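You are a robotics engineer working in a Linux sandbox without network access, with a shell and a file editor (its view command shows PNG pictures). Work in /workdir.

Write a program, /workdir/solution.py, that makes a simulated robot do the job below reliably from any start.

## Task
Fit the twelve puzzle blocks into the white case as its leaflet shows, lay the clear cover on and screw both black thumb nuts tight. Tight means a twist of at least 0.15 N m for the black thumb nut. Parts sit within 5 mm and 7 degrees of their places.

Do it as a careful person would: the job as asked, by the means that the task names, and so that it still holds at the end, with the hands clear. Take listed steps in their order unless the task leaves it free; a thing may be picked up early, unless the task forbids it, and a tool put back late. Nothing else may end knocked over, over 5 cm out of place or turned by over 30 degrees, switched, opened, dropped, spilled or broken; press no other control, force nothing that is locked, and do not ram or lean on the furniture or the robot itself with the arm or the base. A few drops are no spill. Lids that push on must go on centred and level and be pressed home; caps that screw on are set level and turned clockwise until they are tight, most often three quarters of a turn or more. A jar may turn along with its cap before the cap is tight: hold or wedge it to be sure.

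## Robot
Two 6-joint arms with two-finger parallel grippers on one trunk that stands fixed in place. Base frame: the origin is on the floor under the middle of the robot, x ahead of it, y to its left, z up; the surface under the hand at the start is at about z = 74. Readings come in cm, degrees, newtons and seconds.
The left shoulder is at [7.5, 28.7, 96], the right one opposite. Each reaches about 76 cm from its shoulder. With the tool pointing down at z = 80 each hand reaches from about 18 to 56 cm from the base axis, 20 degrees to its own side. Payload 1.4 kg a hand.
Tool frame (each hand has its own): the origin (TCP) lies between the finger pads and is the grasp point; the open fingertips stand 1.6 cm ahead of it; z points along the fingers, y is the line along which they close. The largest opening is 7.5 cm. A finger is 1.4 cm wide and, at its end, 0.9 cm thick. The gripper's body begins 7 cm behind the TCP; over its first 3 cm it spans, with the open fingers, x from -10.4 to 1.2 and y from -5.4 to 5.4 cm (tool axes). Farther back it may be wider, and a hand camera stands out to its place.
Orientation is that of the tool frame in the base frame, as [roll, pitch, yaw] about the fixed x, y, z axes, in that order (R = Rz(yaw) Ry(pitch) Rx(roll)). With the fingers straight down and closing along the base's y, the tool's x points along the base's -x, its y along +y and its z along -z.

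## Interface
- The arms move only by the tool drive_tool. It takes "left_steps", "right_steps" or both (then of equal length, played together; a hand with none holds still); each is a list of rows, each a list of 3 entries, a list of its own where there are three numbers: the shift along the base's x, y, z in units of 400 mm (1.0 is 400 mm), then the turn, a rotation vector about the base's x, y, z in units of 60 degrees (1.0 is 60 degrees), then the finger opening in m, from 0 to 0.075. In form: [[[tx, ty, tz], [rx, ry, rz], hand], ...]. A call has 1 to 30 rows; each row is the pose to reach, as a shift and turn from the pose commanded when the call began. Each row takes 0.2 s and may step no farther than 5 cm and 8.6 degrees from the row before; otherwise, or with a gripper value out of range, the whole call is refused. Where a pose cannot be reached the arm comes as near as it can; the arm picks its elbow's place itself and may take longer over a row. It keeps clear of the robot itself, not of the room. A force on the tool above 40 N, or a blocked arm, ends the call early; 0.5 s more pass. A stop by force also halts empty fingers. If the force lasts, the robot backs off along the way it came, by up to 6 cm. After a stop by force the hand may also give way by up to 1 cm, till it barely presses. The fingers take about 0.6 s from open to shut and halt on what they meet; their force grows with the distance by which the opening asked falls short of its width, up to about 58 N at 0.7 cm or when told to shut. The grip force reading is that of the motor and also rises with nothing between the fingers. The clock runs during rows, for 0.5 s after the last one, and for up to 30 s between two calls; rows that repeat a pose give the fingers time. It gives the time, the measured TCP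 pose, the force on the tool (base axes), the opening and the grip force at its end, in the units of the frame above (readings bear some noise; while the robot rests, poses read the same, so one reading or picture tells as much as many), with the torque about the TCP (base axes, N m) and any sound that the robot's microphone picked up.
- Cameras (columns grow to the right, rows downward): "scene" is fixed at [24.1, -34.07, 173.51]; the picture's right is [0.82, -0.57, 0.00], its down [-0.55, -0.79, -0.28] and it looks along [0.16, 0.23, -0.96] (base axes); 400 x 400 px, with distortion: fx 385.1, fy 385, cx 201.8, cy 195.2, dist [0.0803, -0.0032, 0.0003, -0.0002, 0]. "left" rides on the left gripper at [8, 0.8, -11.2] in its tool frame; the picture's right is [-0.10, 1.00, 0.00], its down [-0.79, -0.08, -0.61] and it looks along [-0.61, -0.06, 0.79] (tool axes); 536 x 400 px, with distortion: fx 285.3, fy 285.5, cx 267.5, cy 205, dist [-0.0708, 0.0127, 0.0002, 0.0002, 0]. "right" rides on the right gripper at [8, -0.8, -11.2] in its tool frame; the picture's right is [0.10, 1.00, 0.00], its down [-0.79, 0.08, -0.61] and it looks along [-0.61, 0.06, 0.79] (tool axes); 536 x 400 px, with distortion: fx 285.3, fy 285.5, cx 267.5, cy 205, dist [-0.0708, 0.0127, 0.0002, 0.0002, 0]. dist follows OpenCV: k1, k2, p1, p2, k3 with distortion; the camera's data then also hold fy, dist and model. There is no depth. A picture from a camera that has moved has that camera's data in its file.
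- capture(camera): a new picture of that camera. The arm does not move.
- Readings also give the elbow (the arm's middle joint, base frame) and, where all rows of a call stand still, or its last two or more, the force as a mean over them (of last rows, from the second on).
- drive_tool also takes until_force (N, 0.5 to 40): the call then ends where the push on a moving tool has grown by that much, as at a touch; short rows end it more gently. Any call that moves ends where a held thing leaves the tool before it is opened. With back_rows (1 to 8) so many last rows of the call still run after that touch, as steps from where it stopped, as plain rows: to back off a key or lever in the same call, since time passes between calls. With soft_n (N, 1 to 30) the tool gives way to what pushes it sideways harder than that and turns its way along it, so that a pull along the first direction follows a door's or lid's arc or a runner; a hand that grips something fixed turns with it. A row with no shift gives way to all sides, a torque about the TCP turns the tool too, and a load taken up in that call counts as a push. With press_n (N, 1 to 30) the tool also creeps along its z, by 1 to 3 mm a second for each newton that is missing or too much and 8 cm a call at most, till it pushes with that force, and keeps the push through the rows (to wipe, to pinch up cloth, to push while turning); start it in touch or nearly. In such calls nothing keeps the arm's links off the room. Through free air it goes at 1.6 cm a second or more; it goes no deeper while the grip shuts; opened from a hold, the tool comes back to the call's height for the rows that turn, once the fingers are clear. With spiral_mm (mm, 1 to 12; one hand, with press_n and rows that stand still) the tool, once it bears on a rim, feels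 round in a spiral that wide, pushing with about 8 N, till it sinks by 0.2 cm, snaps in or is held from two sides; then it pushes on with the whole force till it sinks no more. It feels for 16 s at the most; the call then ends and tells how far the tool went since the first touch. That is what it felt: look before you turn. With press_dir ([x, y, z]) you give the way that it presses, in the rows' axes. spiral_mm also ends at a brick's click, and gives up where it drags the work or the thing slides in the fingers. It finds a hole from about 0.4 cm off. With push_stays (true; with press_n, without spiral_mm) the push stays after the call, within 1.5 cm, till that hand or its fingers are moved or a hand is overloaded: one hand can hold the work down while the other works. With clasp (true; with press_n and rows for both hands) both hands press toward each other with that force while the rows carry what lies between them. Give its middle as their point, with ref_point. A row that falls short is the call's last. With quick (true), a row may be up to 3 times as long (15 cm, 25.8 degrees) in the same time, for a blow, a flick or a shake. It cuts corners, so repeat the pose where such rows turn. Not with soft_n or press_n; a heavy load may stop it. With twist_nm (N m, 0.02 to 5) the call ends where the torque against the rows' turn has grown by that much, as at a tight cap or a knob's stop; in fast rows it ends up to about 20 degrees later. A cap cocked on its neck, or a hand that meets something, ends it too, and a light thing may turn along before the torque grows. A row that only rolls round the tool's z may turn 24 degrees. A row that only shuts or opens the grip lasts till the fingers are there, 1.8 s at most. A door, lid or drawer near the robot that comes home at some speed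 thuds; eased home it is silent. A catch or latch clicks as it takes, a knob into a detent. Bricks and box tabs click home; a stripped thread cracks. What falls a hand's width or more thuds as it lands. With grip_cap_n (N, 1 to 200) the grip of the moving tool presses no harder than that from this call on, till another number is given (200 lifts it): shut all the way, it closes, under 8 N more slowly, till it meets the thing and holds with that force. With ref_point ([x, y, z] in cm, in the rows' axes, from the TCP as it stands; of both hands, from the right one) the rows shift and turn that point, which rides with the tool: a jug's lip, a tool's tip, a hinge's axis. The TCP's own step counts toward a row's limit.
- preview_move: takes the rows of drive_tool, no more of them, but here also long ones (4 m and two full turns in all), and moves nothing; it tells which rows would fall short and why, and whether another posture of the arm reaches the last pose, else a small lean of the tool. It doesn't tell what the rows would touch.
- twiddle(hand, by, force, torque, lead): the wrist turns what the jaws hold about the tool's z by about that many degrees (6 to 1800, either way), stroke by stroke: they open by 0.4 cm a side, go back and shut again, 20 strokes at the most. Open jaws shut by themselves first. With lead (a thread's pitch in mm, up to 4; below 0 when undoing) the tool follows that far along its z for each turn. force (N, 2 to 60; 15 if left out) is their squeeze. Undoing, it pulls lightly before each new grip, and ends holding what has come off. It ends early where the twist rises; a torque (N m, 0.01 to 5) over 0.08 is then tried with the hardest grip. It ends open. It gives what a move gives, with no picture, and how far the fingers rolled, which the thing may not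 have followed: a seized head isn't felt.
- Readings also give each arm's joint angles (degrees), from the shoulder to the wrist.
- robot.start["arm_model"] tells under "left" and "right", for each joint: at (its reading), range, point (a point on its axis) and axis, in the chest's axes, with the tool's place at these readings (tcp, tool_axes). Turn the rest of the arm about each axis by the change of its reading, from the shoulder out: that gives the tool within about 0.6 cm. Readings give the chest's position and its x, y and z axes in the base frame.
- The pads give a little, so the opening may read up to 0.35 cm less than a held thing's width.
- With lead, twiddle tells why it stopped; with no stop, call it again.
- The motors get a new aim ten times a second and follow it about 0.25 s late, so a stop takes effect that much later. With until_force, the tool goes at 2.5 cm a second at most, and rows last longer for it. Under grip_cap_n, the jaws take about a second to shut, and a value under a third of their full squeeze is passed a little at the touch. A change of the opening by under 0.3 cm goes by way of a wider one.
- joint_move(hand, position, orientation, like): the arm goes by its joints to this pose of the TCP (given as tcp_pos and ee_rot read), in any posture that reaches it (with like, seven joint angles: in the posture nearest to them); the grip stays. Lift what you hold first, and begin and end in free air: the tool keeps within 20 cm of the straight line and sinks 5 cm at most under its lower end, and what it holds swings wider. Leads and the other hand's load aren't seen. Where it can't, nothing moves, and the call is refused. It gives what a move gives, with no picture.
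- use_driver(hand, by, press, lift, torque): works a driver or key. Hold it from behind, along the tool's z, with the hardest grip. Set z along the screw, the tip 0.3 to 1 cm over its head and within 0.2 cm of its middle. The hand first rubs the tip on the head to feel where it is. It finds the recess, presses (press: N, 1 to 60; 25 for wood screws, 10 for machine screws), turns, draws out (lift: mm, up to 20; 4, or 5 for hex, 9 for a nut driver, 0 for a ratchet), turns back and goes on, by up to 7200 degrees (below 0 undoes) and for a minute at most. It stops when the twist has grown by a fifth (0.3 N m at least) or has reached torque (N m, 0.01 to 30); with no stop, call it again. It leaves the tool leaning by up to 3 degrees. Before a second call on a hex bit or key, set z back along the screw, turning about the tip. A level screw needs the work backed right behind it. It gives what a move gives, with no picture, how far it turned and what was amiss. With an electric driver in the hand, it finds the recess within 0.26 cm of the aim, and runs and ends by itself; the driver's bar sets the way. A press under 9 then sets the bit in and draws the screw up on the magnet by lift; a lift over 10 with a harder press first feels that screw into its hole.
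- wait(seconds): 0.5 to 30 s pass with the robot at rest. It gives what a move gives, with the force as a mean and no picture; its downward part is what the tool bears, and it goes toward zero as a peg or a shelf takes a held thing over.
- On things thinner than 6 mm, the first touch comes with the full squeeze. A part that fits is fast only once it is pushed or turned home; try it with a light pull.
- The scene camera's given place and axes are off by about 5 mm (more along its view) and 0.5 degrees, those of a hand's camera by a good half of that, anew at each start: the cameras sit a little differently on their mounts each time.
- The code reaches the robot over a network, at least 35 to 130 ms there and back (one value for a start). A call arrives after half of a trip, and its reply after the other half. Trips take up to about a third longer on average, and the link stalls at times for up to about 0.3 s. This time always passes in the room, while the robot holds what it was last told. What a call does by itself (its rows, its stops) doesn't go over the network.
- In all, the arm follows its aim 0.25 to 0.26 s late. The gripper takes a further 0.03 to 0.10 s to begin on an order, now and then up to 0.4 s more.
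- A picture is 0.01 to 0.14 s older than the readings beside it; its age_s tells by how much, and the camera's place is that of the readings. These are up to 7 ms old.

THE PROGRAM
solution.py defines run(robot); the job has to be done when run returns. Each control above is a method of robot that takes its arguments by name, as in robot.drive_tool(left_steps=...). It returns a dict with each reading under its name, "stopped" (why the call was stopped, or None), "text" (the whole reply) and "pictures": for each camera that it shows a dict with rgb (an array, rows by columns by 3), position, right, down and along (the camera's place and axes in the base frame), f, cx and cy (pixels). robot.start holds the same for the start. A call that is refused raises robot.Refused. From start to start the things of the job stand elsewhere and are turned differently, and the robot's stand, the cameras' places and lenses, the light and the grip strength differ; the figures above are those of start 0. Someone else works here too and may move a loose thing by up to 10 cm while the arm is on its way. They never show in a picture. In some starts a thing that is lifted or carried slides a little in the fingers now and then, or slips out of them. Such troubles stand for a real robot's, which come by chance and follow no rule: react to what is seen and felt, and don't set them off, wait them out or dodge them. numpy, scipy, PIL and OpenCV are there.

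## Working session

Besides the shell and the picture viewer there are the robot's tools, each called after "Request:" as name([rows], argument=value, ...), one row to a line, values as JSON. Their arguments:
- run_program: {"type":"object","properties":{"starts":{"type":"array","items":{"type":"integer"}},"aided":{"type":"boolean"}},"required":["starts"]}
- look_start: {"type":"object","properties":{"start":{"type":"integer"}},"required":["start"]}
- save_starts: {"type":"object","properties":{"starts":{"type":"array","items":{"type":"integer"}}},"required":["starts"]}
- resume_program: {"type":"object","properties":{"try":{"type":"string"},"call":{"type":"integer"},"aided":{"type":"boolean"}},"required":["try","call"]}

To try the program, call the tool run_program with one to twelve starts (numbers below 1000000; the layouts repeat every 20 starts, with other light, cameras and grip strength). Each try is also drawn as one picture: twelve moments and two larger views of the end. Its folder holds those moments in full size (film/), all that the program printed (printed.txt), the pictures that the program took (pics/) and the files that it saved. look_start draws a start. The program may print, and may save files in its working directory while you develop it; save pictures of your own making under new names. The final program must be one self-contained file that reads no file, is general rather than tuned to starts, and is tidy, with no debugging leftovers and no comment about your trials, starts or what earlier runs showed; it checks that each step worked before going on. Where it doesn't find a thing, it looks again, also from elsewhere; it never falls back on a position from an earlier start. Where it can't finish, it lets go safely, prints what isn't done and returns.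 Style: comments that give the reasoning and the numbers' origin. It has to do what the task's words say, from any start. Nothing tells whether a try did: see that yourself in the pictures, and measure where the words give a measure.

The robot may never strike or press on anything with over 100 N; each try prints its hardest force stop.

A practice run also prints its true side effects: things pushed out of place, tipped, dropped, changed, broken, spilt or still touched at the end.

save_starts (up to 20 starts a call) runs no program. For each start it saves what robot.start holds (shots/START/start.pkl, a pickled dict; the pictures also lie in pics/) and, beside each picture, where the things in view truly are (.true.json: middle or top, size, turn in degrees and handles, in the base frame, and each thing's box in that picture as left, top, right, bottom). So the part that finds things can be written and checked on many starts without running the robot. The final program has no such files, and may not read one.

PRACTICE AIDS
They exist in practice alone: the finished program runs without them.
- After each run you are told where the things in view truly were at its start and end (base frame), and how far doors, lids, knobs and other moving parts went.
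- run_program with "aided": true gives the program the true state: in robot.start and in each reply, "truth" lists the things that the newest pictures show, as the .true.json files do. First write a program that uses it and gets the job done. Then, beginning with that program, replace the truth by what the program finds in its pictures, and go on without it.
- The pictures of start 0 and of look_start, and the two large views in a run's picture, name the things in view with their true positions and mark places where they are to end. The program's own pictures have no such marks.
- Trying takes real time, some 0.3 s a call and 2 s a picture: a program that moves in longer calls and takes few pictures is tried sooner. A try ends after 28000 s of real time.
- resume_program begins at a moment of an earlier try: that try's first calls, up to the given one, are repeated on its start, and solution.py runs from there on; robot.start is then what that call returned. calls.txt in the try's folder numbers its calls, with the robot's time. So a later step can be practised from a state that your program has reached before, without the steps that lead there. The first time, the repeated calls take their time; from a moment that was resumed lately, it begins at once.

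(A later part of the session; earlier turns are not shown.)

Request:
run_program(starts=[206,226,209,200,203,205,207,213,219,235,236,271])

```text
start 206: the program ran to its end; ended at 1468 s after 704 calls; force stops 0; side effects: none; picture: runs/044_start206/film.png
truly, at the start (base frame, cm): puzzle case middle [29.5, -11.2, 75.9], turned -89.0 degrees; straight puzzle block middle [42.5, 8.0, 74.9], turned 41.0 degrees; squat puzzle block middle [33.6, 19.6, 74.9], turned 73.0 degrees; branched puzzle block middle [50.8, -29.1, 74.9], turned -84.0 degrees; corner puzzle block middle [55.6, -39.5, 74.9], turned 64.0 degrees; elbow puzzle block middle [44.5, -37.5, 74.9], turned -99.0 degrees; cross puzzle block middle [43.3, 22.4, 74.9], turned 87.0 degrees; forked puzzle block middle [27.5, -42.5, 74.9], turned 79.0 degrees; zigzag puzzle block middle [25.2, 7.9, 74.9], turned -10.0 degrees; arch puzzle block middle [25.0, -33.0, 74.9], turned 65.0 degrees; hammer puzzle block middle [53.8, 23.3, 74.9], turned 164.0 degrees; stair puzzle block middle [58.9, 15.5, 74.9], turned 89.0 degrees; stepped puzzle block middle [35.8, -28.9, 74.9], turned -70.0 degrees; window cover middle [43.5, -10.8, 75.1], turned -94.0 degrees; black thumb nut middle [34.3, 6.1, 74.7], turned 84.0 degrees; black thumb nut middle [52.7, 15.6, 74.7], turned -174.0 degrees
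truly, at the end (base frame, cm): puzzle case middle [29.5, -11.4, 75.9], turned -90.0 degrees; straight puzzle block middle [30.3, -4.1, 75.4], turned 90.0 degrees; squat puzzle block middle [31.8, -6.5, 75.4], turned -90.0 degrees; branched puzzle block middle [32.6, -11.3, 75.4], turned -90.0 degrees; corner puzzle block middle [31.8, -17.0, 75.4], turned -90.0 degrees; elbow puzzle block middle [30.9, -14.6, 75.4], turned -89.0 degrees; cross puzzle block middle [30.2, -8.9, 75.4], turned 180.0 degrees; forked puzzle block middle [28.6, -12.2, 75.4], turned -90.0 degrees; zigzag puzzle block middle [28.6, -15.4, 75.4], turned 91.0 degrees; arch puzzle block middle [27.0, -17.7, 75.4], turned -89.0 degrees; hammer puzzle block middle [27.1, -5.7, 75.4], turned -90.0 degrees; stair puzzle block middle [27.1, -9.0, 75.4], turned -90.0 degrees; stepped puzzle block middle [26.2, -13.0, 75.4], turned -90.0 degrees; window cover middle [29.5, -11.3, 77.5], turned -90.0 degrees; black thumb nut middle [29.5, -21.2, 77.5], turned 63.0 degrees; black thumb nut middle [29.4, -1.6, 77.5], turned -17.0 degrees

start 226: the program ran to its end; ended at 1402 s after 676 calls; force stops 0; side effects: none; picture: runs/044_start226/film.png
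truly, at the start (base frame, cm): puzzle case middle [29.5, -11.2, 75.9], turned -89.0 degrees; straight puzzle block middle [42.5, 8.0, 74.9], turned 41.0 degrees; squat puzzle block middle [33.6, 19.6, 74.9], turned 73.0 degrees; branched puzzle block middle [50.8, -29.1, 74.9], turned -84.0 degrees; corner puzzle block middle [55.6, -39.5, 74.9], turned 64.0 degrees; elbow puzzle block middle [44.5, -37.5, 74.9], turned -99.0 degrees; cross puzzle block middle [43.3, 22.4, 74.9], turned 87.0 degrees; forked puzzle block middle [27.5, -42.5, 74.9], turned 79.0 degrees; zigzag puzzle block middle [25.2, 7.9, 74.9], turned -10.0 degrees; arch puzzle block middle [25.0, -33.0, 74.9], turned 65.0 degrees; hammer puzzle block middle [53.8, 23.3, 74.9], turned 164.0 degrees; stair puzzle block middle [58.9, 15.5, 74.9], turned 89.0 degrees; stepped puzzle block middle [35.8, -28.9, 74.9], turned -70.0 degrees; window cover middle [43.5, -10.8, 75.1], turned -94.0 degrees; black thumb nut middle [34.3, 6.1, 74.7], turned 84.0 degrees; black thumb nut middle [52.7, 15.6, 74.7], turned -174.0 degrees
truly, at the end (base frame, cm): puzzle case middle [29.5, -10.9, 75.9], turned -86.0 degrees; straight puzzle block middle [29.8, -3.6, 75.4], turned 94.0 degrees; squat puzzle block middle [31.5, -5.9, 75.4], turned -86.0 degrees; branched puzzle block middle [32.6, -10.8, 75.4], turned -86.0 degrees; corner puzzle block middle [32.2, -16.4, 75.4], turned -86.0 degrees; elbow puzzle block middle [31.3, -14.1, 75.4], turned -86.0 degrees; cross puzzle block middle [30.1, -8.5, 75.4], turned -176.0 degrees; forked puzzle block middle [28.8, -11.8, 75.4], turned -85.0 degrees; zigzag puzzle block middle [29.0, -15.0, 75.4], turned 94.0 degrees; arch puzzle block middle [27.5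, -17.5, 75.4], turned -86.0 degrees; hammer puzzle block middle [26.7, -5.5, 75.4], turned -86.0 degrees; stair puzzle block middle [27.0, -8.8, 75.4], turned -84.0 degrees; stepped puzzle block middle [26.5, -12.9, 75.4], turned -86.0 degrees; window cover middle [29.4, -10.8, 77.5], turned -86.0 degrees; black thumb nut middle [30.2, -20.7, 77.5], turned 67.0 degrees; black thumb nut middle [28.8, -1.1, 77.5], turned -11.0 degrees
Held up, as the V is not where it was.

start 209: the program ran to its end; ended at 1659 s after 802 calls; force stops 0; side effects: none; picture: runs/044_start209/film.png
truly, at the start (base frame, cm): puzzle case middle [30.6, -0.4, 75.9], turned -94.0 degrees; straight puzzle block middle [44.2, 30.0, 74.9], turned 116.0 degrees; squat puzzle block middle [24.1, 26.4, 74.9], turned -78.0 degrees; branched puzzle block middle [50.6, -29.6, 74.9], turned -98.0 degrees; corner puzzle block middle [42.7, -29.9, 74.9], turned 1.0 degrees; elbow puzzle block middle [61.4, -30.3, 74.9], turned 169.0 degrees; cross puzzle block middle [40.0, 22.5, 74.9], turned 100.0 degrees; forked puzzle block middle [49.2, -19.3, 74.9], turned 46.0 degrees; zigzag puzzle block middle [31.3, 25.5, 74.9], turned 87.0 degrees; arch puzzle block middle [34.0, -28.3, 74.9], turned 163.0 degrees; hammer puzzle block middle [46.3, 14.7, 74.9], turned -76.0 degrees; stair puzzle block middle [23.6, 17.7, 74.9], turned 130.0 degrees; stepped puzzle block middle [34.8, -18.4, 74.9], turned -160.0 degrees; window cover middle [45.9, -1.9, 75.1], turned -87.0 degrees; black thumb nut middle [35.1, 17.0, 74.7], turned -94.0 degrees; black thumb nut middle [49.7, 22.4, 74.7], turned -9.0 degrees
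truly, at the end (base frame, cm): puzzle case middle [30.3, -0.5, 75.9], turned -95.0 degrees; straight puzzle block middle [31.8, 6.7, 75.4], turned 85.0 degrees; squat puzzle block middle [33.1, 4.2, 75.4], turned -95.0 degrees; branched puzzle block middle [33.5, -0.8, 75.4], turned -95.0 degrees; corner puzzle block middle [32.2, -6.3, 75.4], turned -94.0 degrees; elbow puzzle block middle [31.5, -3.9, 75.4], turned -95.0 degrees; cross puzzle block middle [31.4, 1.8, 75.4], turned 85.0 degrees; forked puzzle block middle [29.4, -1.3, 75.4], turned -95.0 degrees; zigzag puzzle block middle [29.1, -4.4, 75.4], turned 85.0 degrees; arch puzzle block middle [27.3, -6.7, 75.4], turned -95.0 degrees; hammer puzzle block middle [28.4, 5.4, 75.4], turned -95.0 degrees; stair puzzle block middle [28.2, 2.1, 75.4], turned -5.0 degrees; stepped puzzle block middle [27.0, -1.9, 75.4], turned -95.0 degrees; window cover middle [30.2, -0.4, 77.5], turned -95.0 degrees; black thumb nut middle [29.5, -10.2, 77.5], turned -31.0 degrees; black thumb nut middle [31.2, 9.3, 77.5], turned -38.0 degrees
Held up, as the left arm fell short.
Held up, as the right arm fell short.
Held up, as the left arm fell short.
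Held up, as the right arm fell short.
Held up, as the left arm was stopped (stopped in row 15 (left hand): the held thing left the tool; the commanded pose is now the measured one).

start 200: the program ran to its end; ended at 1404 s after 700 calls; force stops 0; side effects: none; picture: runs/044_start200/film.png
truly, at the start (base frame, cm): puzzle case middle [42.4, -3.0, 75.9], turned -90.0 degrees; straight puzzle block middle [34.3, 18.0, 74.9], turned -169.0 degrees; squat puzzle block middle [50.6, 23.9, 74.9], turned 44.0 degrees; branched puzzle block middle [60.0, -23.0, 74.9], turned -90.0 degrees; corner puzzle block middle [52.9, -25.6, 74.9], turned -140.0 degrees; elbow puzzle block middle [63.6, -32.2, 74.9], turned 55.0 degrees; cross puzzle block middle [67.7, 21.1, 74.9], turned -7.0 degrees; forked puzzle block middle [43.6, -26.0, 74.9], turned -97.0 degrees; zigzag puzzle block middle [57.5, 10.5, 74.9], turned 19.0 degrees; arch puzzle block middle [45.6, -36.4, 74.9], turned 175.0 degrees; hammer puzzle block middle [40.4, 16.0, 74.9], turned -91.0 degrees; stair puzzle block middle [36.2, 27.3, 74.9], turned 60.0 degrees; stepped puzzle block middle [36.7, -34.7, 74.9], turned 168.0 degrees; window cover middle [56.5, -6.0, 75.1], turned -90.0 degrees; black thumb nut middle [33.6, 10.8, 74.7], turned 175.0 degrees; black thumb nut middle [59.9, 19.2, 74.7], turned -135.0 degrees
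truly, at the end (base frame, cm): puzzle case middle [42.3, -3.1, 75.9], turned -91.0 degrees; straight puzzle block middle [43.2, 4.1, 75.4], turned -92.0 degrees; squat puzzle block middle [44.7, 1.7, 75.4], turned -91.0 degrees; branched puzzle block middle [45.5, -3.3, 75.4], turned -91.0 degrees; corner puzzle block middle [44.6, -8.8, 75.4], turned -90.0 degrees; elbow puzzle block middle [43.8, -6.4, 75.4], turned -92.0 degrees; cross puzzle block middle [43.1, -0.7, 75.4], turned 179.0 degrees; forked puzzle block middle [41.5, -4.0, 75.4], turned -90.0 degrees; zigzag puzzle block middle [41.5, -7.1, 75.4], turned 90.0 degrees; arch puzzle block middle [39.8, -9.6, 75.4], turned -91.0 degrees; hammer puzzle block middle [40.0, 2.6, 75.4], turned -90.0 degrees; stair puzzle block middle [40.0, -0.7, 75.4], turned -91.0 degrees; stepped puzzle block middle [39.1, -4.7, 75.4], turned -91.0 degrees; window cover middle [42.2, -3.3, 77.5], turned -91.0 degrees; black thumb nut middle [42.2, -12.9, 77.5], turned 151.0 degrees; black thumb nut middle [42.5, 6.7, 77.5], turned -41.0 degrees
Held up, as the left arm was stopped (stopped in row 11 (left hand): the held thing left the tool; the commanded pose is now the measured one).

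start 203: the program ran to its end; ended at 1457 s after 687 calls; force stops 0; side effects: none; picture: runs/044_start203/film.png
truly, at the start (base frame, cm): puzzle case middle [40.0, 3.8, 75.9], turned -88.0 degrees; straight puzzle block middle [70.4, 32.3, 74.9], turned 61.0 degrees; squat puzzle block middle [33.7, 19.7, 74.9], turned -4.0 degrees; branched puzzle block middle [46.4, -26.7, 74.9], turned -122.0 degrees; corner puzzle block middle [31.4, -18.2, 74.9], turned -34.0 degrees; elbow puzzle block middle [68.7, -24.6, 74.9], turned -81.0 degrees; cross puzzle block middle [49.2, 33.9, 74.9], turned -103.0 degrees; forked puzzle block middle [40.1, -12.3, 74.9], turned -178.0 degrees; zigzag puzzle block middle [49.4, 22.3, 74.9], turned -42.0 degrees; arch puzzle block middle [39.3, -19.1, 74.9], turned 174.0 degrees; hammer puzzle block middle [58.0, 30.9, 74.9], turned 100.0 degrees; stair puzzle block middle [39.8, 23.9, 74.9], turned -84.0 degrees; stepped puzzle block middle [48.7, -17.4, 74.9], turned -96.0 degrees; window cover middle [54.5, 0.1, 75.1], turned -81.0 degrees; black thumb nut middle [39.7, 30.9, 74.7], turned -13.0 degrees; black thumb nut middle [41.0, 36.6, 74.7], turned 120.0 degrees
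truly, at the end (base frame, cm): puzzle case middle [39.4, 3.7, 75.9], turned -84.0 degrees; straight puzzle block middle [39.4, 11.0, 75.4], turned 96.0 degrees; squat puzzle block middle [41.3, 8.7, 75.4], turned -84.0 degrees; branched puzzle block middle [42.5, 4.0, 75.4], turned -84.0 degrees; corner puzzle block middle [42.2, -1.7, 75.4], turned -84.0 degrees; elbow puzzle block middle [41.3, 0.6, 75.4], turned -85.0 degrees; cross puzzle block middle [39.9, 6.1, 75.4], turned -174.0 degrees; forked puzzle block middle [38.7, 2.8, 75.4], turned -84.0 degrees; zigzag puzzle block middle [39.0, -0.4, 75.4], turned -84.0 degrees; arch puzzle block middle [37.6, -3.0, 75.4], turned -84.0 degrees; hammer puzzle block middle [36.4, 9.1, 75.4], turned -84.0 degrees; stair puzzle block middle [36.7, 5.7, 75.4], turned -83.0 degrees; stepped puzzle block middle [36.5, 1.7, 75.4], turned -84.0 degrees; window cover middle [39.3, 3.7, 77.5], turned 96.0 degrees; black thumb nut middle [40.4, -6.0, 77.5], turned -93.0 degrees; black thumb nut middle [38.4, 13.5, 77.5], turned 103.0 degrees

start 205: the program ran to its end; ended at 1467 s after 695 calls; force stops 0; side effects: none; picture: runs/044_start205/film.png
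truly, at the start (base frame, cm): puzzle case middle [36.9, -13.0, 75.9], turned -91.0 degrees; straight puzzle block middle [53.0, 9.9, 74.9], turned -100.0 degrees; squat puzzle block middle [43.6, 5.9, 74.9], turned -152.0 degrees; branched puzzle block middle [42.4, -27.7, 74.9], turned -178.0 degrees; corner puzzle block middle [48.5, -38.0, 74.9], turned -116.0 degrees; elbow puzzle block middle [58.8, -23.0, 74.9], turned 111.0 degrees; cross puzzle block middle [49.8, 16.5, 74.9], turned 107.0 degrees; forked puzzle block middle [36.3, -36.6, 74.9], turned -40.0 degrees; zigzag puzzle block middle [37.7, 13.1, 74.9], turned 12.0 degrees; arch puzzle block middle [69.8, -34.3, 74.9], turned 144.0 degrees; hammer puzzle block middle [67.0, 25.8, 74.9], turned -132.0 degrees; stair puzzle block middle [44.9, 23.7, 74.9], turned -95.0 degrees; stepped puzzle block middle [51.2, -20.3, 74.9], turned -1.0 degrees; window cover middle [56.5, -6.0, 75.1], turned -90.0 degrees; black thumb nut middle [37.5, 1.2, 74.7], turned 12.0 degrees; black thumb nut middle [35.0, 20.6, 74.7], turned 167.0 degrees
truly, at the end (base frame, cm): puzzle case middle [36.4, -13.3, 75.9], turned -91.0 degrees; straight puzzle block middle [37.3, -6.2, 75.4], turned -92.0 degrees; squat puzzle block middle [38.9, -8.7, 75.4], turned -91.0 degrees; branched puzzle block middle [39.6, -13.5, 75.4], turned -91.0 degrees; corner puzzle block middle [38.8, -19.0, 75.4], turned -91.0 degrees; elbow puzzle block middle [38.0, -16.7, 75.4], turned -91.0 degrees; cross puzzle block middle [37.3, -11.0, 75.4], turned 179.0 degrees; forked puzzle block middle [35.7, -14.1, 75.4], turned -90.0 degrees; zigzag puzzle block middle [35.6, -17.3, 75.4], turned -92.0 degrees; arch puzzle block middle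 [34.0, -19.7, 75.4], turned -91.0 degrees; hammer puzzle block middle [34.0, -7.7, 75.4], turned -91.0 degrees; stair puzzle block middle [34.2, -11.0, 75.4], turned -91.0 degrees; stepped puzzle block middle [33.3, -14.9, 75.4], turned -91.0 degrees; window cover middle [36.3, -13.4, 77.5], turned 89.0 degrees; black thumb nut middle [36.6, -3.5, 77.5], turned -13.0 degrees; black thumb nut middle [36.3, -23.1, 77.5], turned 141.0 degrees

start 207: the program ran to its end; ended at 1443 s after 698 calls; force stops 0; side effects: none; picture: runs/044_start207/film.png
truly, at the start (base frame, cm): puzzle case middle [36.6, -2.3, 75.9], turned 83.0 degrees; straight puzzle block middle [60.8, 30.5, 74.9], turned 86.0 degrees; squat puzzle block middle [29.4, 19.4, 74.9], turned -52.0 degrees; branched puzzle block middle [55.1, -22.4, 74.9], turned -91.0 degrees; corner puzzle block middle [41.2, -32.8, 74.9], turned -95.0 degrees; elbow puzzle block middle [42.0, -24.1, 74.9], turned 20.0 degrees; cross puzzle block middle [34.9, 26.6, 74.9], turned -164.0 degrees; forked puzzle block middle [32.8, -24.8, 74.9], turned -174.0 degrees; zigzag puzzle block middle [50.4, 16.2, 74.9], turned 67.0 degrees; arch puzzle block middle [34.3, -36.9, 74.9], turned 178.0 degrees; hammer puzzle block middle [66.4, 24.0, 74.9], turned 156.0 degrees; stair puzzle block middle [51.5, 24.3, 74.9], turned 144.0 degrees; stepped puzzle block middle [49.0, -32.6, 74.9], turned 53.0 degrees; window cover middle [50.7, -5.7, 75.1], turned -92.0 degrees; black thumb nut middle [33.3, 12.9, 74.7], turned 114.0 degrees; black thumb nut middle [40.2, 18.6, 74.7], turned -10.0 degrees
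truly, at the end (base frame, cm): puzzle case middle [36.6, -2.4, 75.9], turned 82.0 degrees; straight puzzle block middle [38.3, 4.7, 75.4], turned 82.0 degrees; squat puzzle block middle [39.6, 2.2, 75.4], turned -98.0 degrees; branched puzzle block middle [39.6, -2.8, 75.4], turned -98.0 degrees; corner puzzle block middle [38.1, -8.2, 75.4], turned -98.0 degrees; elbow puzzle block middle [37.7, -5.8, 75.4], turned -98.0 degrees; cross puzzle block middle [37.6, -0.1, 75.4], turned 172.0 degrees; forked puzzle block middle [35.7, -3.0, 75.4], turned -98.0 degrees; zigzag puzzle block middle [35.2, -6.2, 75.4], turned 81.0 degrees; arch puzzle block middle [33.3, -8.3, 75.4], turned -98.0 degrees; hammer puzzle block middle [34.9, 3.5, 75.4], turned -98.0 degrees; stair puzzle block middle [34.5, 0.3, 75.4], turned -96.0 degrees; stepped puzzle block middle [33.2, -3.5, 75.4], turned -98.0 degrees; window cover middle [36.5, -2.4, 77.5], turned -98.0 degrees; black thumb nut middle [35.2, -12.1, 77.5], turned -131.0 degrees; black thumb nut middle [38.0, 7.3, 77.5], turned -45.0 degrees

start 213: the program ran to its end; ended at 1673 s after 762 calls; force stops 0; side effects: none; picture: runs/044_start213/film.png
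truly, at the start (base frame, cm): puzzle case middle [41.5, 9.0, 75.9], turned -90.0 degrees; straight puzzle block middle [55.5, 41.6, 74.9], turned -101.0 degrees; squat puzzle block middle [38.5, 39.3, 74.9], turned 168.0 degrees; branched puzzle block middle [57.0, -6.0, 74.9], turned -82.0 degrees; corner puzzle block middle [70.7, -18.7, 74.9], turned 105.0 degrees; elbow puzzle block middle [63.1, -17.1, 74.9], turned 98.0 degrees; cross puzzle block middle [46.5, 36.9, 74.9], turned -42.0 degrees; forked puzzle block middle [53.8, -14.8, 74.9], turned 157.0 degrees; zigzag puzzle block middle [44.1, 26.3, 74.9], turned -69.0 degrees; arch puzzle block middle [46.3, -14.4, 74.9], turned 56.0 degrees; hammer puzzle block middle [52.0, 27.0, 74.9], turned 178.0 degrees; stair puzzle block middle [38.8, -9.6, 74.9], turned -116.0 degrees; stepped puzzle block middle [38.7, -22.4, 74.9], turned -179.0 degrees; window cover middle [56.5, 10.8, 75.1], turned -89.0 degrees; black thumb nut middle [37.9, 27.4, 74.7], turned 4.0 degrees; black thumb nut middle [67.5, 35.7, 74.7], turned -107.0 degrees
truly, at the end (base frame, cm): puzzle case middle [41.5, 9.0, 75.9], turned -88.0 degrees; straight puzzle block middle [42.1, 16.3, 75.4], turned -88.0 degrees; squat puzzle block middle [43.8, 14.0, 75.4], turned -88.0 degrees; branched puzzle block middle [44.8, 9.2, 75.4], turned -88.0 degrees; corner puzzle block middle [44.2, 3.4, 75.4], turned -88.0 degrees; elbow puzzle block middle [43.3, 5.8, 75.4], turned -88.0 degrees; cross puzzle block middle [42.3, 11.4, 75.4], turned 3.0 degrees; forked puzzle block middle [40.9, 8.2, 75.4], turned -87.0 degrees; zigzag puzzle block middle [41.0, 5.0, 75.4], turned -88.0 degrees; arch puzzle block middle [39.5, 2.5, 75.4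], turned -88.0 degrees; hammer puzzle block middle [39.0, 14.5, 75.4], turned -88.0 degrees; stair puzzle block middle [39.1, 11.2, 75.4], turned -87.0 degrees; stepped puzzle block middle [38.5, 7.2, 75.4], turned -88.0 degrees; window cover middle [41.4, 9.1, 77.5], turned 92.0 degrees; black thumb nut middle [41.9, -0.8, 77.5], turned 102.0 degrees; black thumb nut middle [41.1, 18.8, 77.5], turned -69.0 degrees

start 219: the program ran to its end; ended at 1448 s after 667 calls; force stops 0; side effects: none; picture: runs/044_start219/film.png
truly, at the start (base frame, cm): puzzle case middle [39.9, -11.1, 75.9], turned -87.0 degrees; straight puzzle block middle [69.2, 16.7, 74.9], turned 31.0 degrees; squat puzzle block middle [44.3, 13.7, 74.9], turned 132.0 degrees; branched puzzle block middle [57.6, -31.0, 74.9], turned 101.0 degrees; corner puzzle block middle [58.1, -41.6, 74.9], turned -83.0 degrees; elbow puzzle block middle [36.8, -44.4, 74.9], turned -95.0 degrees; cross puzzle block middle [51.3, 13.8, 74.9], turned 173.0 degrees; forked puzzle block middle [40.4, -30.6, 74.9], turned 84.0 degrees; zigzag puzzle block middle [46.5, 5.1, 74.9], turned -7.0 degrees; arch puzzle block middle [48.6, -41.6, 74.9], turned -66.0 degrees; hammer puzzle block middle [34.1, 15.4, 74.9], turned -96.0 degrees; stair puzzle block middle [37.4, 5.6, 74.9], turned -75.0 degrees; stepped puzzle block middle [48.9, -29.4, 74.9], turned 87.0 degrees; window cover middle [56.3, -11.1, 75.1], turned 91.0 degrees; black thumb nut middle [59.0, 5.3, 74.7], turned -37.0 degrees; black thumb nut middle [53.7, 6.9, 74.7], turned -25.0 degrees
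truly, at the end (base frame, cm): puzzle case middle [39.5, -11.4, 75.9], turned -86.0 degrees; straight puzzle block middle [39.9, -4.3, 75.4], turned 93.0 degrees; squat puzzle block middle [41.6, -6.5, 75.4], turned -87.0 degrees; branched puzzle block middle [42.6, -11.3, 75.4], turned -87.0 degrees; corner puzzle block middle [42.2, -16.9, 75.4], turned -87.0 degrees; elbow puzzle block middle [41.2, -14.6, 75.4], turned -86.0 degrees; cross puzzle block middle [40.1, -9.1, 75.4], turned -87.0 degrees; forked puzzle block middle [38.7, -12.4, 75.4], turned -88.0 degrees; zigzag puzzle block middle [38.9, -15.5, 75.4], turned 93.0 degrees; arch puzzle block middle [37.5, -18.0, 75.4], turned -87.0 degrees; hammer puzzle block middle [36.7, -6.1, 75.4], turned -86.0 degrees; stair puzzle block middle [36.9, -9.2, 75.4], turned -87.0 degrees; stepped puzzle block middle [36.4, -13.3, 75.4], turned -87.0 degrees; window cover middle [39.6, -11.4, 77.5], turned -86.0 degrees; black thumb nut middle [38.9, -1.6, 77.5], turned -21.0 degrees; black thumb nut middle [40.1, -21.2, 77.5], turned -49.0 degrees

start 235: the program ran to its end; ended at 1767 s after 797 calls; force stops 0; side effects: none; picture: runs/044_start235/film.png
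truly, at the start (base frame, cm): puzzle case middle [42.9, 4.6, 75.9], turned -85.0 degrees; straight puzzle block middle [72.5, 31.1, 74.9], turned -21.0 degrees; squat puzzle block middle [37.8, 37.0, 74.9], turned -111.0 degrees; branched puzzle block middle [53.8, -17.8, 74.9], turned 25.0 degrees; corner puzzle block middle [36.8, -20.9, 74.9], turned -178.0 degrees; elbow puzzle block middle [67.4, -26.1, 74.9], turned 87.0 degrees; cross puzzle block middle [41.0, 28.5, 74.9], turned -153.0 degrees; forked puzzle block middle [37.5, -11.0, 74.9], turned 84.0 degrees; zigzag puzzle block middle [51.3, 35.4, 74.9], turned 119.0 degrees; arch puzzle block middle [44.4, -15.5, 74.9], turned -85.0 degrees; hammer puzzle block middle [59.5, 33.0, 74.9], turned 67.0 degrees; stair puzzle block middle [49.5, 22.8, 74.9], turned -79.0 degrees; stepped puzzle block middle [44.9, -26.4, 74.9], turned 41.0 degrees; window cover middle [57.6, 3.1, 75.1], turned -90.0 degrees; black thumb nut middle [32.1, 4.3, 74.7], turned 138.0 degrees; black thumb nut middle [34.6, 21.1, 74.7], turned 55.0 degrees
truly, at the end (base frame, cm): puzzle case middle [42.5, 4.1, 75.9], turned -86.0 degrees; straight puzzle block middle [42.9, 11.3, 75.4], turned -87.0 degrees; squat puzzle block middle [44.5, 9.0, 75.4], turned -86.0 degrees; branched puzzle block middle [45.6, 4.2, 75.4], turned -86.0 degrees; corner puzzle block middle [45.2, -1.3, 75.4], turned -86.0 degrees; elbow puzzle block middle [44.3, 0.9, 75.4], turned -86.0 degrees; cross puzzle block middle [43.1, 6.5, 75.4], turned -86.0 degrees; forked puzzle block middle [41.8, 3.3, 75.4], turned -85.0 degrees; zigzag puzzle block middle [42.0, 0.1, 75.4], turned 93.0 degrees; arch puzzle block middle [40.5, -2.4, 75.4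], turned -85.0 degrees; hammer puzzle block middle [39.8, 9.5, 75.4], turned -86.0 degrees; stair puzzle block middle [40.0, 6.3, 75.4], turned -86.0 degrees; stepped puzzle block middle [39.4, 2.3, 75.4], turned -86.0 degrees; window cover middle [42.4, 4.1, 77.5], turned 94.0 degrees; black thumb nut middle [43.2, -5.6, 77.5], turned 115.0 degrees; black thumb nut middle [41.9, 13.9, 77.5], turned 36.0 degrees
Held up, as the fingers did not get down round the L.

start 236: the program ran to its end; ended at 1474 s after 702 calls; force stops 0; side effects: none; picture: runs/044_start236/film.png
truly, at the start (base frame, cm): puzzle case middle [40.0, 5.3, 75.9], turned -91.0 degrees; straight puzzle block middle [56.7, 35.5, 74.9], turned 75.0 degrees; squat puzzle block middle [34.7, 27.2, 74.9], turned -115.0 degrees; branched puzzle block middle [64.2, -24.0, 74.9], turned -75.0 degrees; corner puzzle block middle [53.1, -15.5, 74.9], turned 23.0 degrees; elbow puzzle block middle [54.2, -23.8, 74.9], turned -13.0 degrees; cross puzzle block middle [50.6, 21.8, 74.9], turned 140.0 degrees; forked puzzle block middle [44.0, -12.6, 74.9], turned 18.0 degrees; zigzag puzzle block middle [42.6, 27.3, 74.9], turned 97.0 degrees; arch puzzle block middle [35.8, -12.8, 74.9], turned 64.0 degrees; hammer puzzle block middle [53.1, 29.1, 74.9], turned 88.0 degrees; stair puzzle block middle [40.0, 20.5, 74.9], turned -90.0 degrees; stepped puzzle block middle [42.7, -24.6, 74.9], turned 148.0 degrees; window cover middle [55.6, 2.8, 75.1], turned -93.0 degrees; black thumb nut middle [70.6, 30.8, 74.7], turned 144.0 degrees; black thumb nut middle [39.5, 34.2, 74.7], turned 67.0 degrees
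truly, at the end (base frame, cm): puzzle case middle [39.4, 4.8, 75.9], turned -89.0 degrees; straight puzzle block middle [39.9, 12.1, 75.4], turned 92.0 degrees; squat puzzle block middle [41.5, 9.7, 75.4], turned -89.0 degrees; branched puzzle block middle [42.5, 4.9, 75.4], turned -89.0 degrees; corner puzzle block middle [41.8, -0.8, 75.4], turned -88.0 degrees; elbow puzzle block middle [41.0, 1.6, 75.4], turned -88.0 degrees; cross puzzle block middle [40.0, 7.3, 75.4], turned 2.0 degrees; forked puzzle block middle [38.6, 3.9, 75.4], turned -88.0 degrees; zigzag puzzle block middle [38.6, 0.7, 75.4], turned 91.0 degrees; arch puzzle block middle [37.1, -1.7, 75.4], turned -89.0 degrees; hammer puzzle block middle [36.8, 10.4, 75.4], turned -89.0 degrees; stair puzzle block middle [36.9, 7.1, 75.4], turned -87.0 degrees; stepped puzzle block middle [36.3, 3.1, 75.4], turned -88.0 degrees; window cover middle [39.4, 4.8, 77.5], turned 91.0 degrees; black thumb nut middle [39.1, 14.6, 77.5], turned 116.0 degrees; black thumb nut middle [39.6, -5.0, 77.5], turned -16.0 degrees
Held up, as the Z is not where it was.

start 271: the program ran to its end; ended at 1438 s after 689 calls; force stops 0; side effects: none; picture: runs/044_start271/film.png
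truly, at the start (base frame, cm): puzzle case middle [38.6, -0.8, 75.9], turned -89.0 degrees; straight puzzle block middle [69.7, 30.4, 74.9], turned -46.0 degrees; squat puzzle block middle [53.4, 16.7, 74.9], turned -3.0 degrees; branched puzzle block middle [55.2, -20.6, 74.9], turned 121.0 degrees; corner puzzle block middle [44.4, -30.9, 74.9], turned 16.0 degrees; elbow puzzle block middle [75.2, -25.5, 74.9], turned -92.0 degrees; cross puzzle block middle [36.5, 22.1, 74.9], turned -55.0 degrees; forked puzzle block middle [39.8, -17.2, 74.9], turned -178.0 degrees; zigzag puzzle block middle [45.8, 17.2, 74.9], turned 99.0 degrees; arch puzzle block middle [36.9, -24.1, 74.9], turned 97.0 degrees; hammer puzzle block middle [47.0, 24.7, 74.9], turned -100.0 degrees; stair puzzle block middle [36.9, 31.8, 74.9], turned -157.0 degrees; stepped puzzle block middle [47.0, -18.1, 74.9], turned 61.0 degrees; window cover middle [53.6, 0.5, 75.1], turned -82.0 degrees; black thumb nut middle [56.6, 26.1, 74.7], turned -98.0 degrees; black thumb nut middle [43.9, 33.5, 74.7], turned 135.0 degrees
truly, at the end (base frame, cm): puzzle case middle [38.9, -0.9, 75.9], turned -90.0 degrees; straight puzzle block middle [39.6, 6.2, 75.4], turned 91.0 degrees; squat puzzle block middle [41.2, 3.9, 75.4], turned -90.0 degrees; branched puzzle block middle [42.1, -0.9, 75.4], turned -90.0 degrees; corner puzzle block middle [41.2, -6.4, 75.4], turned -89.0 degrees; elbow puzzle block middle [40.5, -4.1, 75.4], turned -89.0 degrees; cross puzzle block middle [39.7, 1.5, 75.4], turned 1.0 degrees; forked puzzle block middle [38.1, -1.7, 75.4], turned -89.0 degrees; zigzag puzzle block middle [38.1, -4.9, 75.4], turned 91.0 degrees; arch puzzle block middle [36.5, -7.4,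 75.4], turned -91.0 degrees; hammer puzzle block middle [36.5, 4.6, 75.4], turned -89.0 degrees; stair puzzle block middle [36.6, 1.5, 75.4], turned -89.0 degrees; stepped puzzle block middle [35.8, -2.5, 75.4], turned -89.0 degrees; window cover middle [38.9, -1.0, 77.5], turned -89.0 degrees; black thumb nut middle [38.8, 8.9, 77.5], turned -122.0 degrees; black thumb nut middle [38.9, -10.7, 77.5], turned 77.0 degrees
```

```bash
cd /workdir; cmp solution.py final_044.py && echo same; wc -l solution.py; ls; cat fin.py
```

```text
same
2496 solution.py
__pycache__
an1.py
an10.py
an11.py
an12.py
an13.py
an14.py
an2.py
an3.py
an4.py
an5.py
an5b.py
an6.py
an7.py
an8.py
an9.py
bench.pkl
build.sh
dbg.py
dev.py
e41.py
e42.py
e43.py
e44.py
e45.py
e46.py
e47.py
e48.py
e49.py
ed.py
fin.py
final_031.py
final_033.py
final_037.py
final_041.py
final_044.py
fing.pkl
lg.py
mkstate.py
mock.py
mont.py
mt.py
nts.py
o1.txt
o2.txt
okbad.pkl
pics
rows.pkl
runs
s
s_bak0
s_bak1
s_bak10
s_bak11
s_bak12
s_bak13
s_bak14
s_bak15
s_bak16
s_bak17
s_bak18
s_bak2
s_bak3
s_bak4
s_bak5
s_bak6
s_bak7
s_bak8
s_bak9
shots
solution.py
src
start0
t1.py
t10.py
t11.py
t12.py
t13.py
t14.py
t15.py
t16.py
t17.py
t18.py
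t19.py
t1b.py
t2.py
t20.py
t21.py
t22.py
t23.py
t24.py
t25.py
t26.py
t27.py
t28.py
t29.py
t3.py
t30.py
t31.py
t32.py
t33.py
t34.py
t35.py
t36.py
t37.py
t38.py
t39.py
t3b.py
t4.py
t40.py
t41.py
t42.py
t43.py
t44.py
t45.py
t46.py
t47.py
t48.py
t49.py
t5.py
t50.py
t51.py
t52.py
t53.py
t54.py
t55.py
t56.py
t57.py
t58.py
t59.py
t6.py
t60.py
t61.py
t62.py
t63.py
t64.py
t65.py
t66.py
t7.py
t8.py
t9.py
tape.pkl
tr.py
v
x
"""fin.py RUN STARTS...: for each start the last picture before the cover is fetched and the last one of all"""
import sys,glob,os,json,cv2,numpy as np
ims=[]
for s in sys.argv[2:]:
    d='runs/%s_start%s'%(sys.argv[1],s)
    files=[f for f in sorted(glob.glob(d+'/pics/*.png'),key=lambda f:int(os.path.basename(f).split('_')[0]))]
    def col(f):
        h=cv2.cvtColor(cv2.imread(f),cv2.COLOR_BGR2HSV);return ((h[...,1]>150)&(h[...,2]>70)).sum()
    best=max(files[-110:-30],key=col)
    for f in best,files[-25],files[-1]:
        im=cv2.imread(f)[::-1,::-1].copy();cv2.putText(im,'%s %s'%(s,os.path.basename(f)),(3,15),0,.55,(0,255,255),1);ims.append(im)
cv2.imwrite('v/a.png',np.vstack([np.hstack(ims[i:i+3]) for i in range(0,len(ims),3)]))
```

```bash
cd /workdir; python3 fin.py 044 209 200; ls runs/044_start209; cat runs/044_start209/printed.txt | head -80
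```

```text
calls.txt
film
film.png
pics
printed.txt
solution.py
Held up, as the left arm fell short.
Held up, as the right arm fell short.
Held up, as the left arm fell short.
Held up, as the right arm fell short.
Held up, as the left arm was stopped (stopped in row 15 (left hand): the held thing left the tool; the commanded pose is now the measured one).
```

View /workdir/v/a.png

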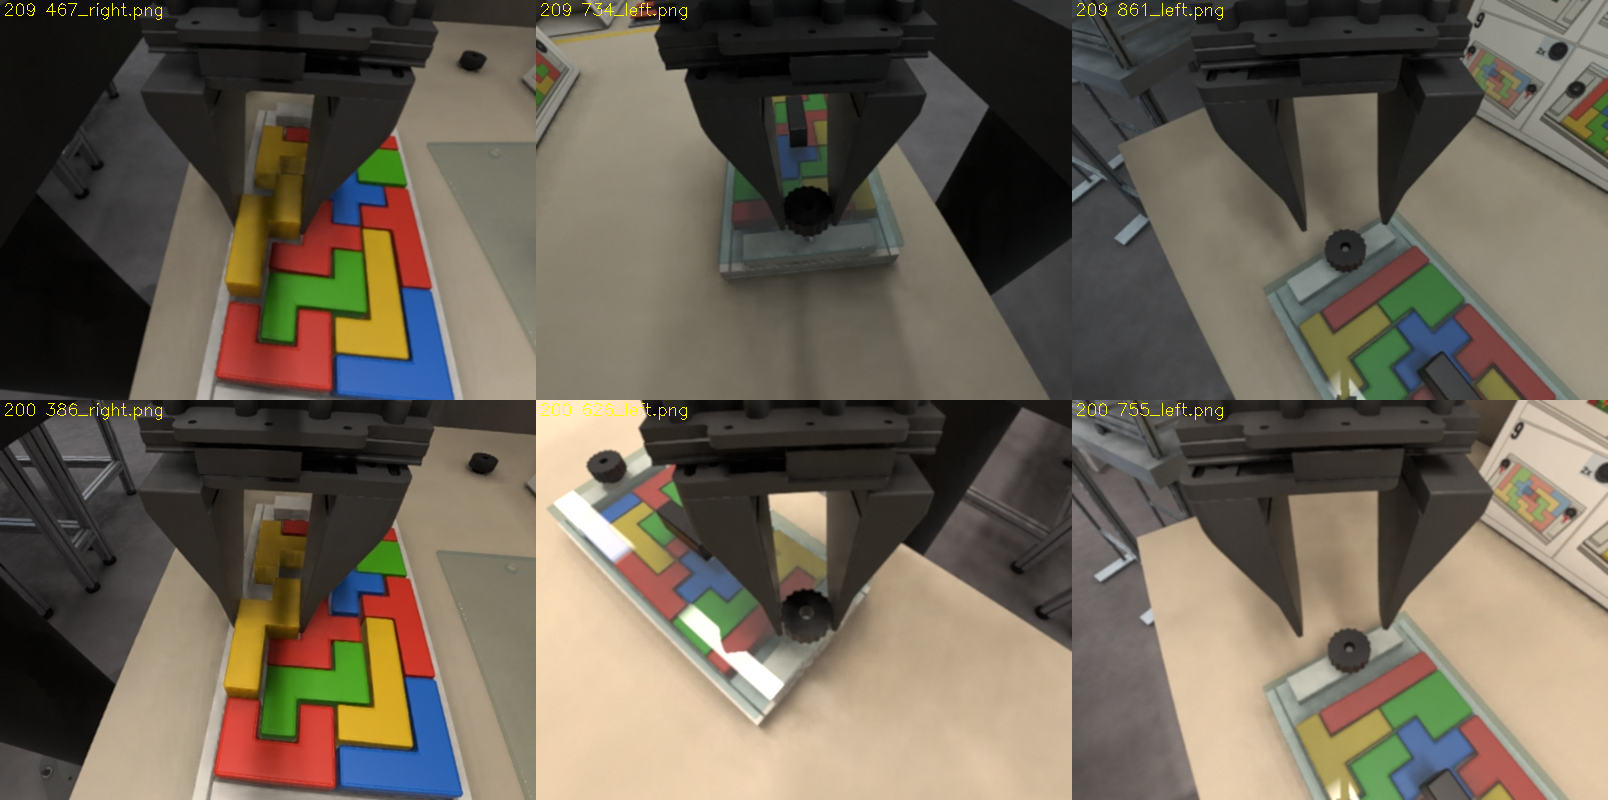

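```bash
cd /workdir; grep -n "left the tool" runs/044_start209/calls.txt | head; ls runs/044_start209/film; head -5 runs/044_start209/calls.txt | cut -c1-200; ls runs/044_start209/pics | grep png | tr '\n' ' ' | cut -c1-4000
```

```text
00_0s.png
01_39s.png
02_124s.png
03_178s.png
04_255s.png
05_405s.png
06_562s.png
07_859s.png
08_1023s.png
09_1198s.png
10_1479s.png
11_1659s.png
1 0.1 s capture
2 0.2 s capture
3 2.0 s drive_tool
4 4.2 s drive_tool
5 6.2 s drive_tool
000_left.png 000_right.png 000_scene.png 001_left.png 002_right.png 007_left.png 009_left.png 012_left.png 014_left.png 017_left.png 019_left.png 023_right.png 026_right.png 028_right.png 031_right.png 033_right.png 036_right.png 043_left.png 045_left.png 048_left.png 053_left.png 055_left.png 058_left.png 060_left.png 063_left.png 065_left.png 068_left.png 071_left.png 074_left.png 076_left.png 081_left.png 083_left.png 086_left.png 088_left.png 090_left.png 094_left.png 098_right.png 100_right.png 103_right.png 107_right.png 110_right.png 112_right.png 114_right.png 117_right.png 120_right.png 122_right.png 125_right.png 129_right.png 131_right.png 134_right.png 136_right.png 138_right.png 141_right.png 144_right.png 146_right.png 148_right.png 150_right.png 159_right.png 161_right.png 164_right.png 166_right.png 168_right.png 177_right.png 181_left.png 183_left.png 187_left.png 189_left.png 192_left.png 194_left.png 196_left.png 199_left.png 203_right.png 205_right.png 207_right.png 212_right.png 214_right.png 219_right.png 221_right.png 224_right.png 228_right.png 231_right.png 233_right.png 236_right.png 238_right.png 241_right.png 244_left.png 246_left.png 249_left.png 256_left.png 258_left.png 260_left.png 269_left.png 271_left.png 273_left.png 275_left.png 280_left.png 282_left.png 284_left.png 286_left.png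 288_left.png 290_left.png 293_left.png 296_left.png 298_left.png 300_left.png 303_left.png 306_right.png 308_right.png 311_right.png 314_right.png 317_left.png 320_left.png 324_right.png 327_right.png 329_right.png 331_right.png 335_right.png 338_right.png 340_right.png 342_right.png 344_right.png 347_right.png 349_right.png 351_right.png 353_right.png 361_right.png 364_left.png 366_left.png 375_left.png 377_left.png 379_left.png 381_left.png 385_left.png 387_left.png 389_left.png 392_left.png 394_left.png 397_left.png 399_left.png 401_left.png 408_left.png 412_right.png 414_right.png 418_right.png 420_right.png 422_right.png 424_right.png 426_right.png 428_right.png 431_right.png 435_left.png 437_left.png 442_left.png 444_left.png 446_left.png 448_left.png 454_left.png 457_right.png 459_right.png 463_right.png 465_right.png 467_right.png 469_right.png 471_right.png 473_right.png 476_right.png 479_right.png 482_left.png 484_left.png 488_left.png 490_left.png 496_left.png 498_left.png 500_left.png 504_left.png 506_left.png 508_left.png 510_left.png 512_left.png 516_right.png 518_right.png 522_right.png 524_right.png 529_right.png 532_left.png 534_left.png 538_left.png 542_left.png 544_left.png 546_left.png 548_left.png 550_left.png 552_left.png 555_left.png 557_left.png 559_left.png 561_left.png 565_left.png 567_left.png 569_left.png 571_left.png 573_left.png 576_left.png 579_left.png 581_left.png 583_left.png 585_left.png 589_left.png 591_left.png 593_left.png 595_left.png 597_left.png 600_left.png 604_right.png 606_right.png 608_right.png 615_right.png 622_right.png 629_right.png 637_right.png 644_right.png 651_right.png 658_right.png 666_right.png 673_right.png 680_right.png 687_right.png 695_right.png 702_right.png 709_right.png 716_right.png 721_left.png 723_left.png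 725_left.png 730_left.png 732_left.png 734_left.png 736_left.png 738_left.png 740_left.png 743_left.png 745_left.png 747_left.png 749_left.png 751_left.png 758_left.png 765_left.png 773_left.png 780_left.png 787_left.png 794_left.png 801_left.png 809_left.png 816_left.png 823_left.png 830_left.png 837_left.png 844_left.png 852_left.png 859_left.png 861_left.png 
```

View /workdir/runs/044_start209/film.png

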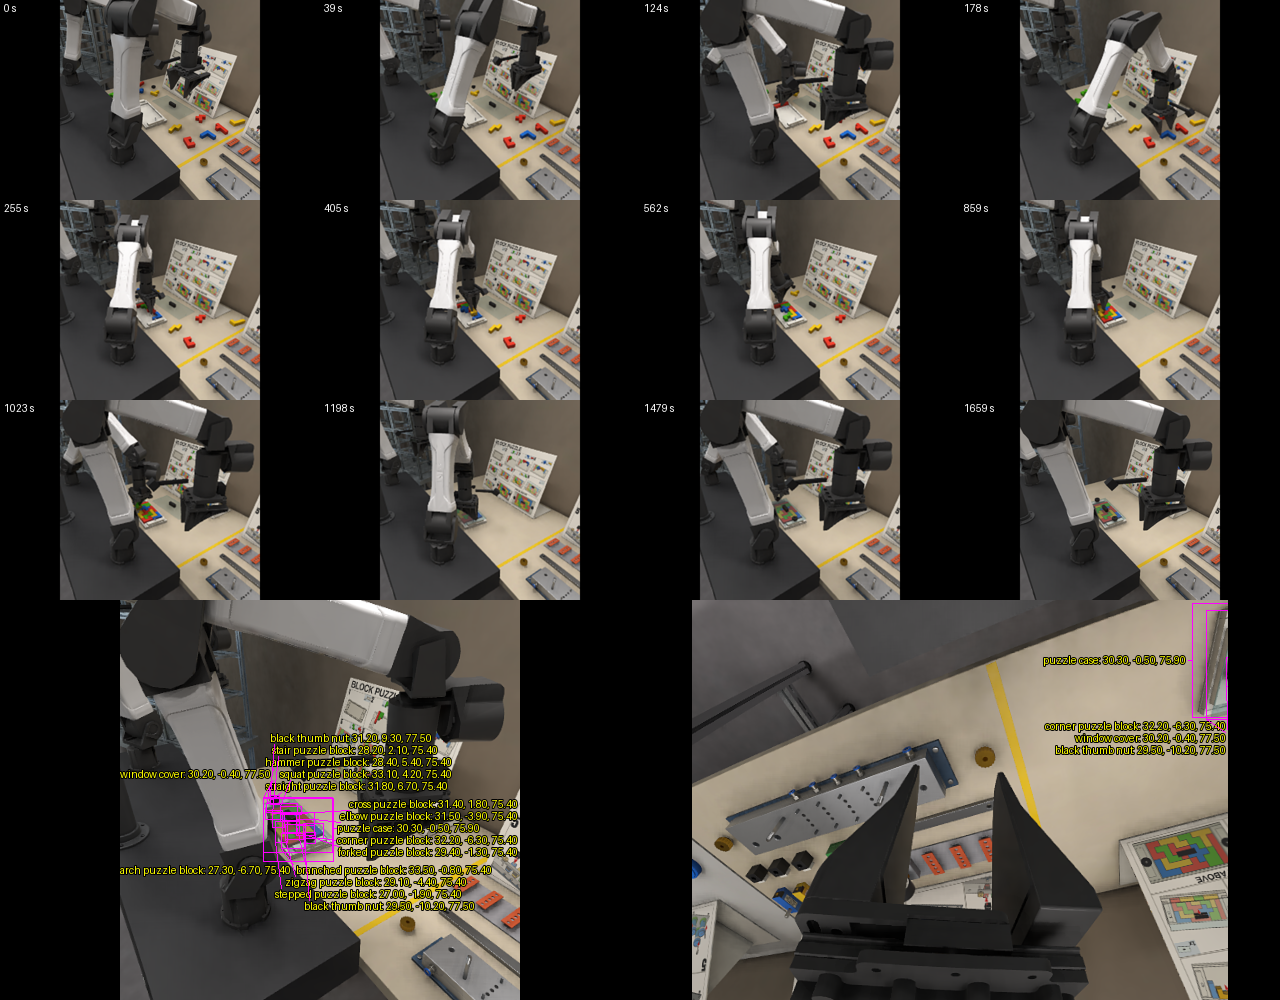

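```bash
cd /workdir; python3 - <<'E'
import cv2,numpy as np
ns=[364,366,375,377,379,381,385,387,389,392,394,397,399,401,408,435,437,442,444,454]
ims=[]
for n in ns:
    im=cv2.imread('runs/044_start209/pics/%03d_left.png'%n)[::-1,::-1].copy()
    im=cv2.resize(im,(402,300));cv2.putText(im,str(n),(3,15),0,.55,(0,255,255),1);ims.append(im)
cv2.imwrite('v/a.png',np.vstack([np.hstack(ims[i:i+4]) for i in range(0,len(ims),4)]))
E
sed -n 360,412p runs/044_start209/calls.txt | cut -c1-160
```

```text
360 715.4 s drive_tool
361 716.4 s drive_tool
362 718.6 s drive_tool
363 720.6 s drive_tool
364 720.7 s capture
365 728.3 s drive_tool
366 731.2 s drive_tool
367 731.3 s capture
368 734.4 s drive_tool
369 734.4 s capture
370 736.7 s drive_tool
371 738.2 s drive_tool
372 739.8 s drive_tool
373 739.9 s capture
374 745.9 s drive_tool
375 745.9 s capture
376 749.3 s drive_tool
377 749.3 s capture
378 752.7 s drive_tool
379 752.8 s capture
380 756.1 s drive_tool
381 756.1 s capture
382 758.7 s drive_tool
383 758.8 s capture
384 760.3 s drive_tool
385 762.3 s drive_tool
386 762.4 s capture
387 768.2 s drive_tool
388 773.8 s drive_tool
389 773.8 s capture
390 777.1 s drive_tool
391 777.2 s capture
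392 779.8 s drive_tool
393 785.9 s drive_tool
394 789.7 s drive_tool
395 791.7 s drive_tool
396 791.7 s capture
397 794.1 s drive_tool
398 794.2 s capture
399 797.4 s drive_tool
400 797.5 s capture
401 800.8 s drive_tool
402 800.9 s capture
403 803.7 s drive_tool
404 809.3 s drive_tool
405 812.9 s drive_tool
406 814.9 s drive_tool
407 815.0 s capture
408 822.2 s drive_tool
409 825.7 s drive_tool
410 825.7 s capture
411 829.1 s drive_tool
412 829.2 s capture
```

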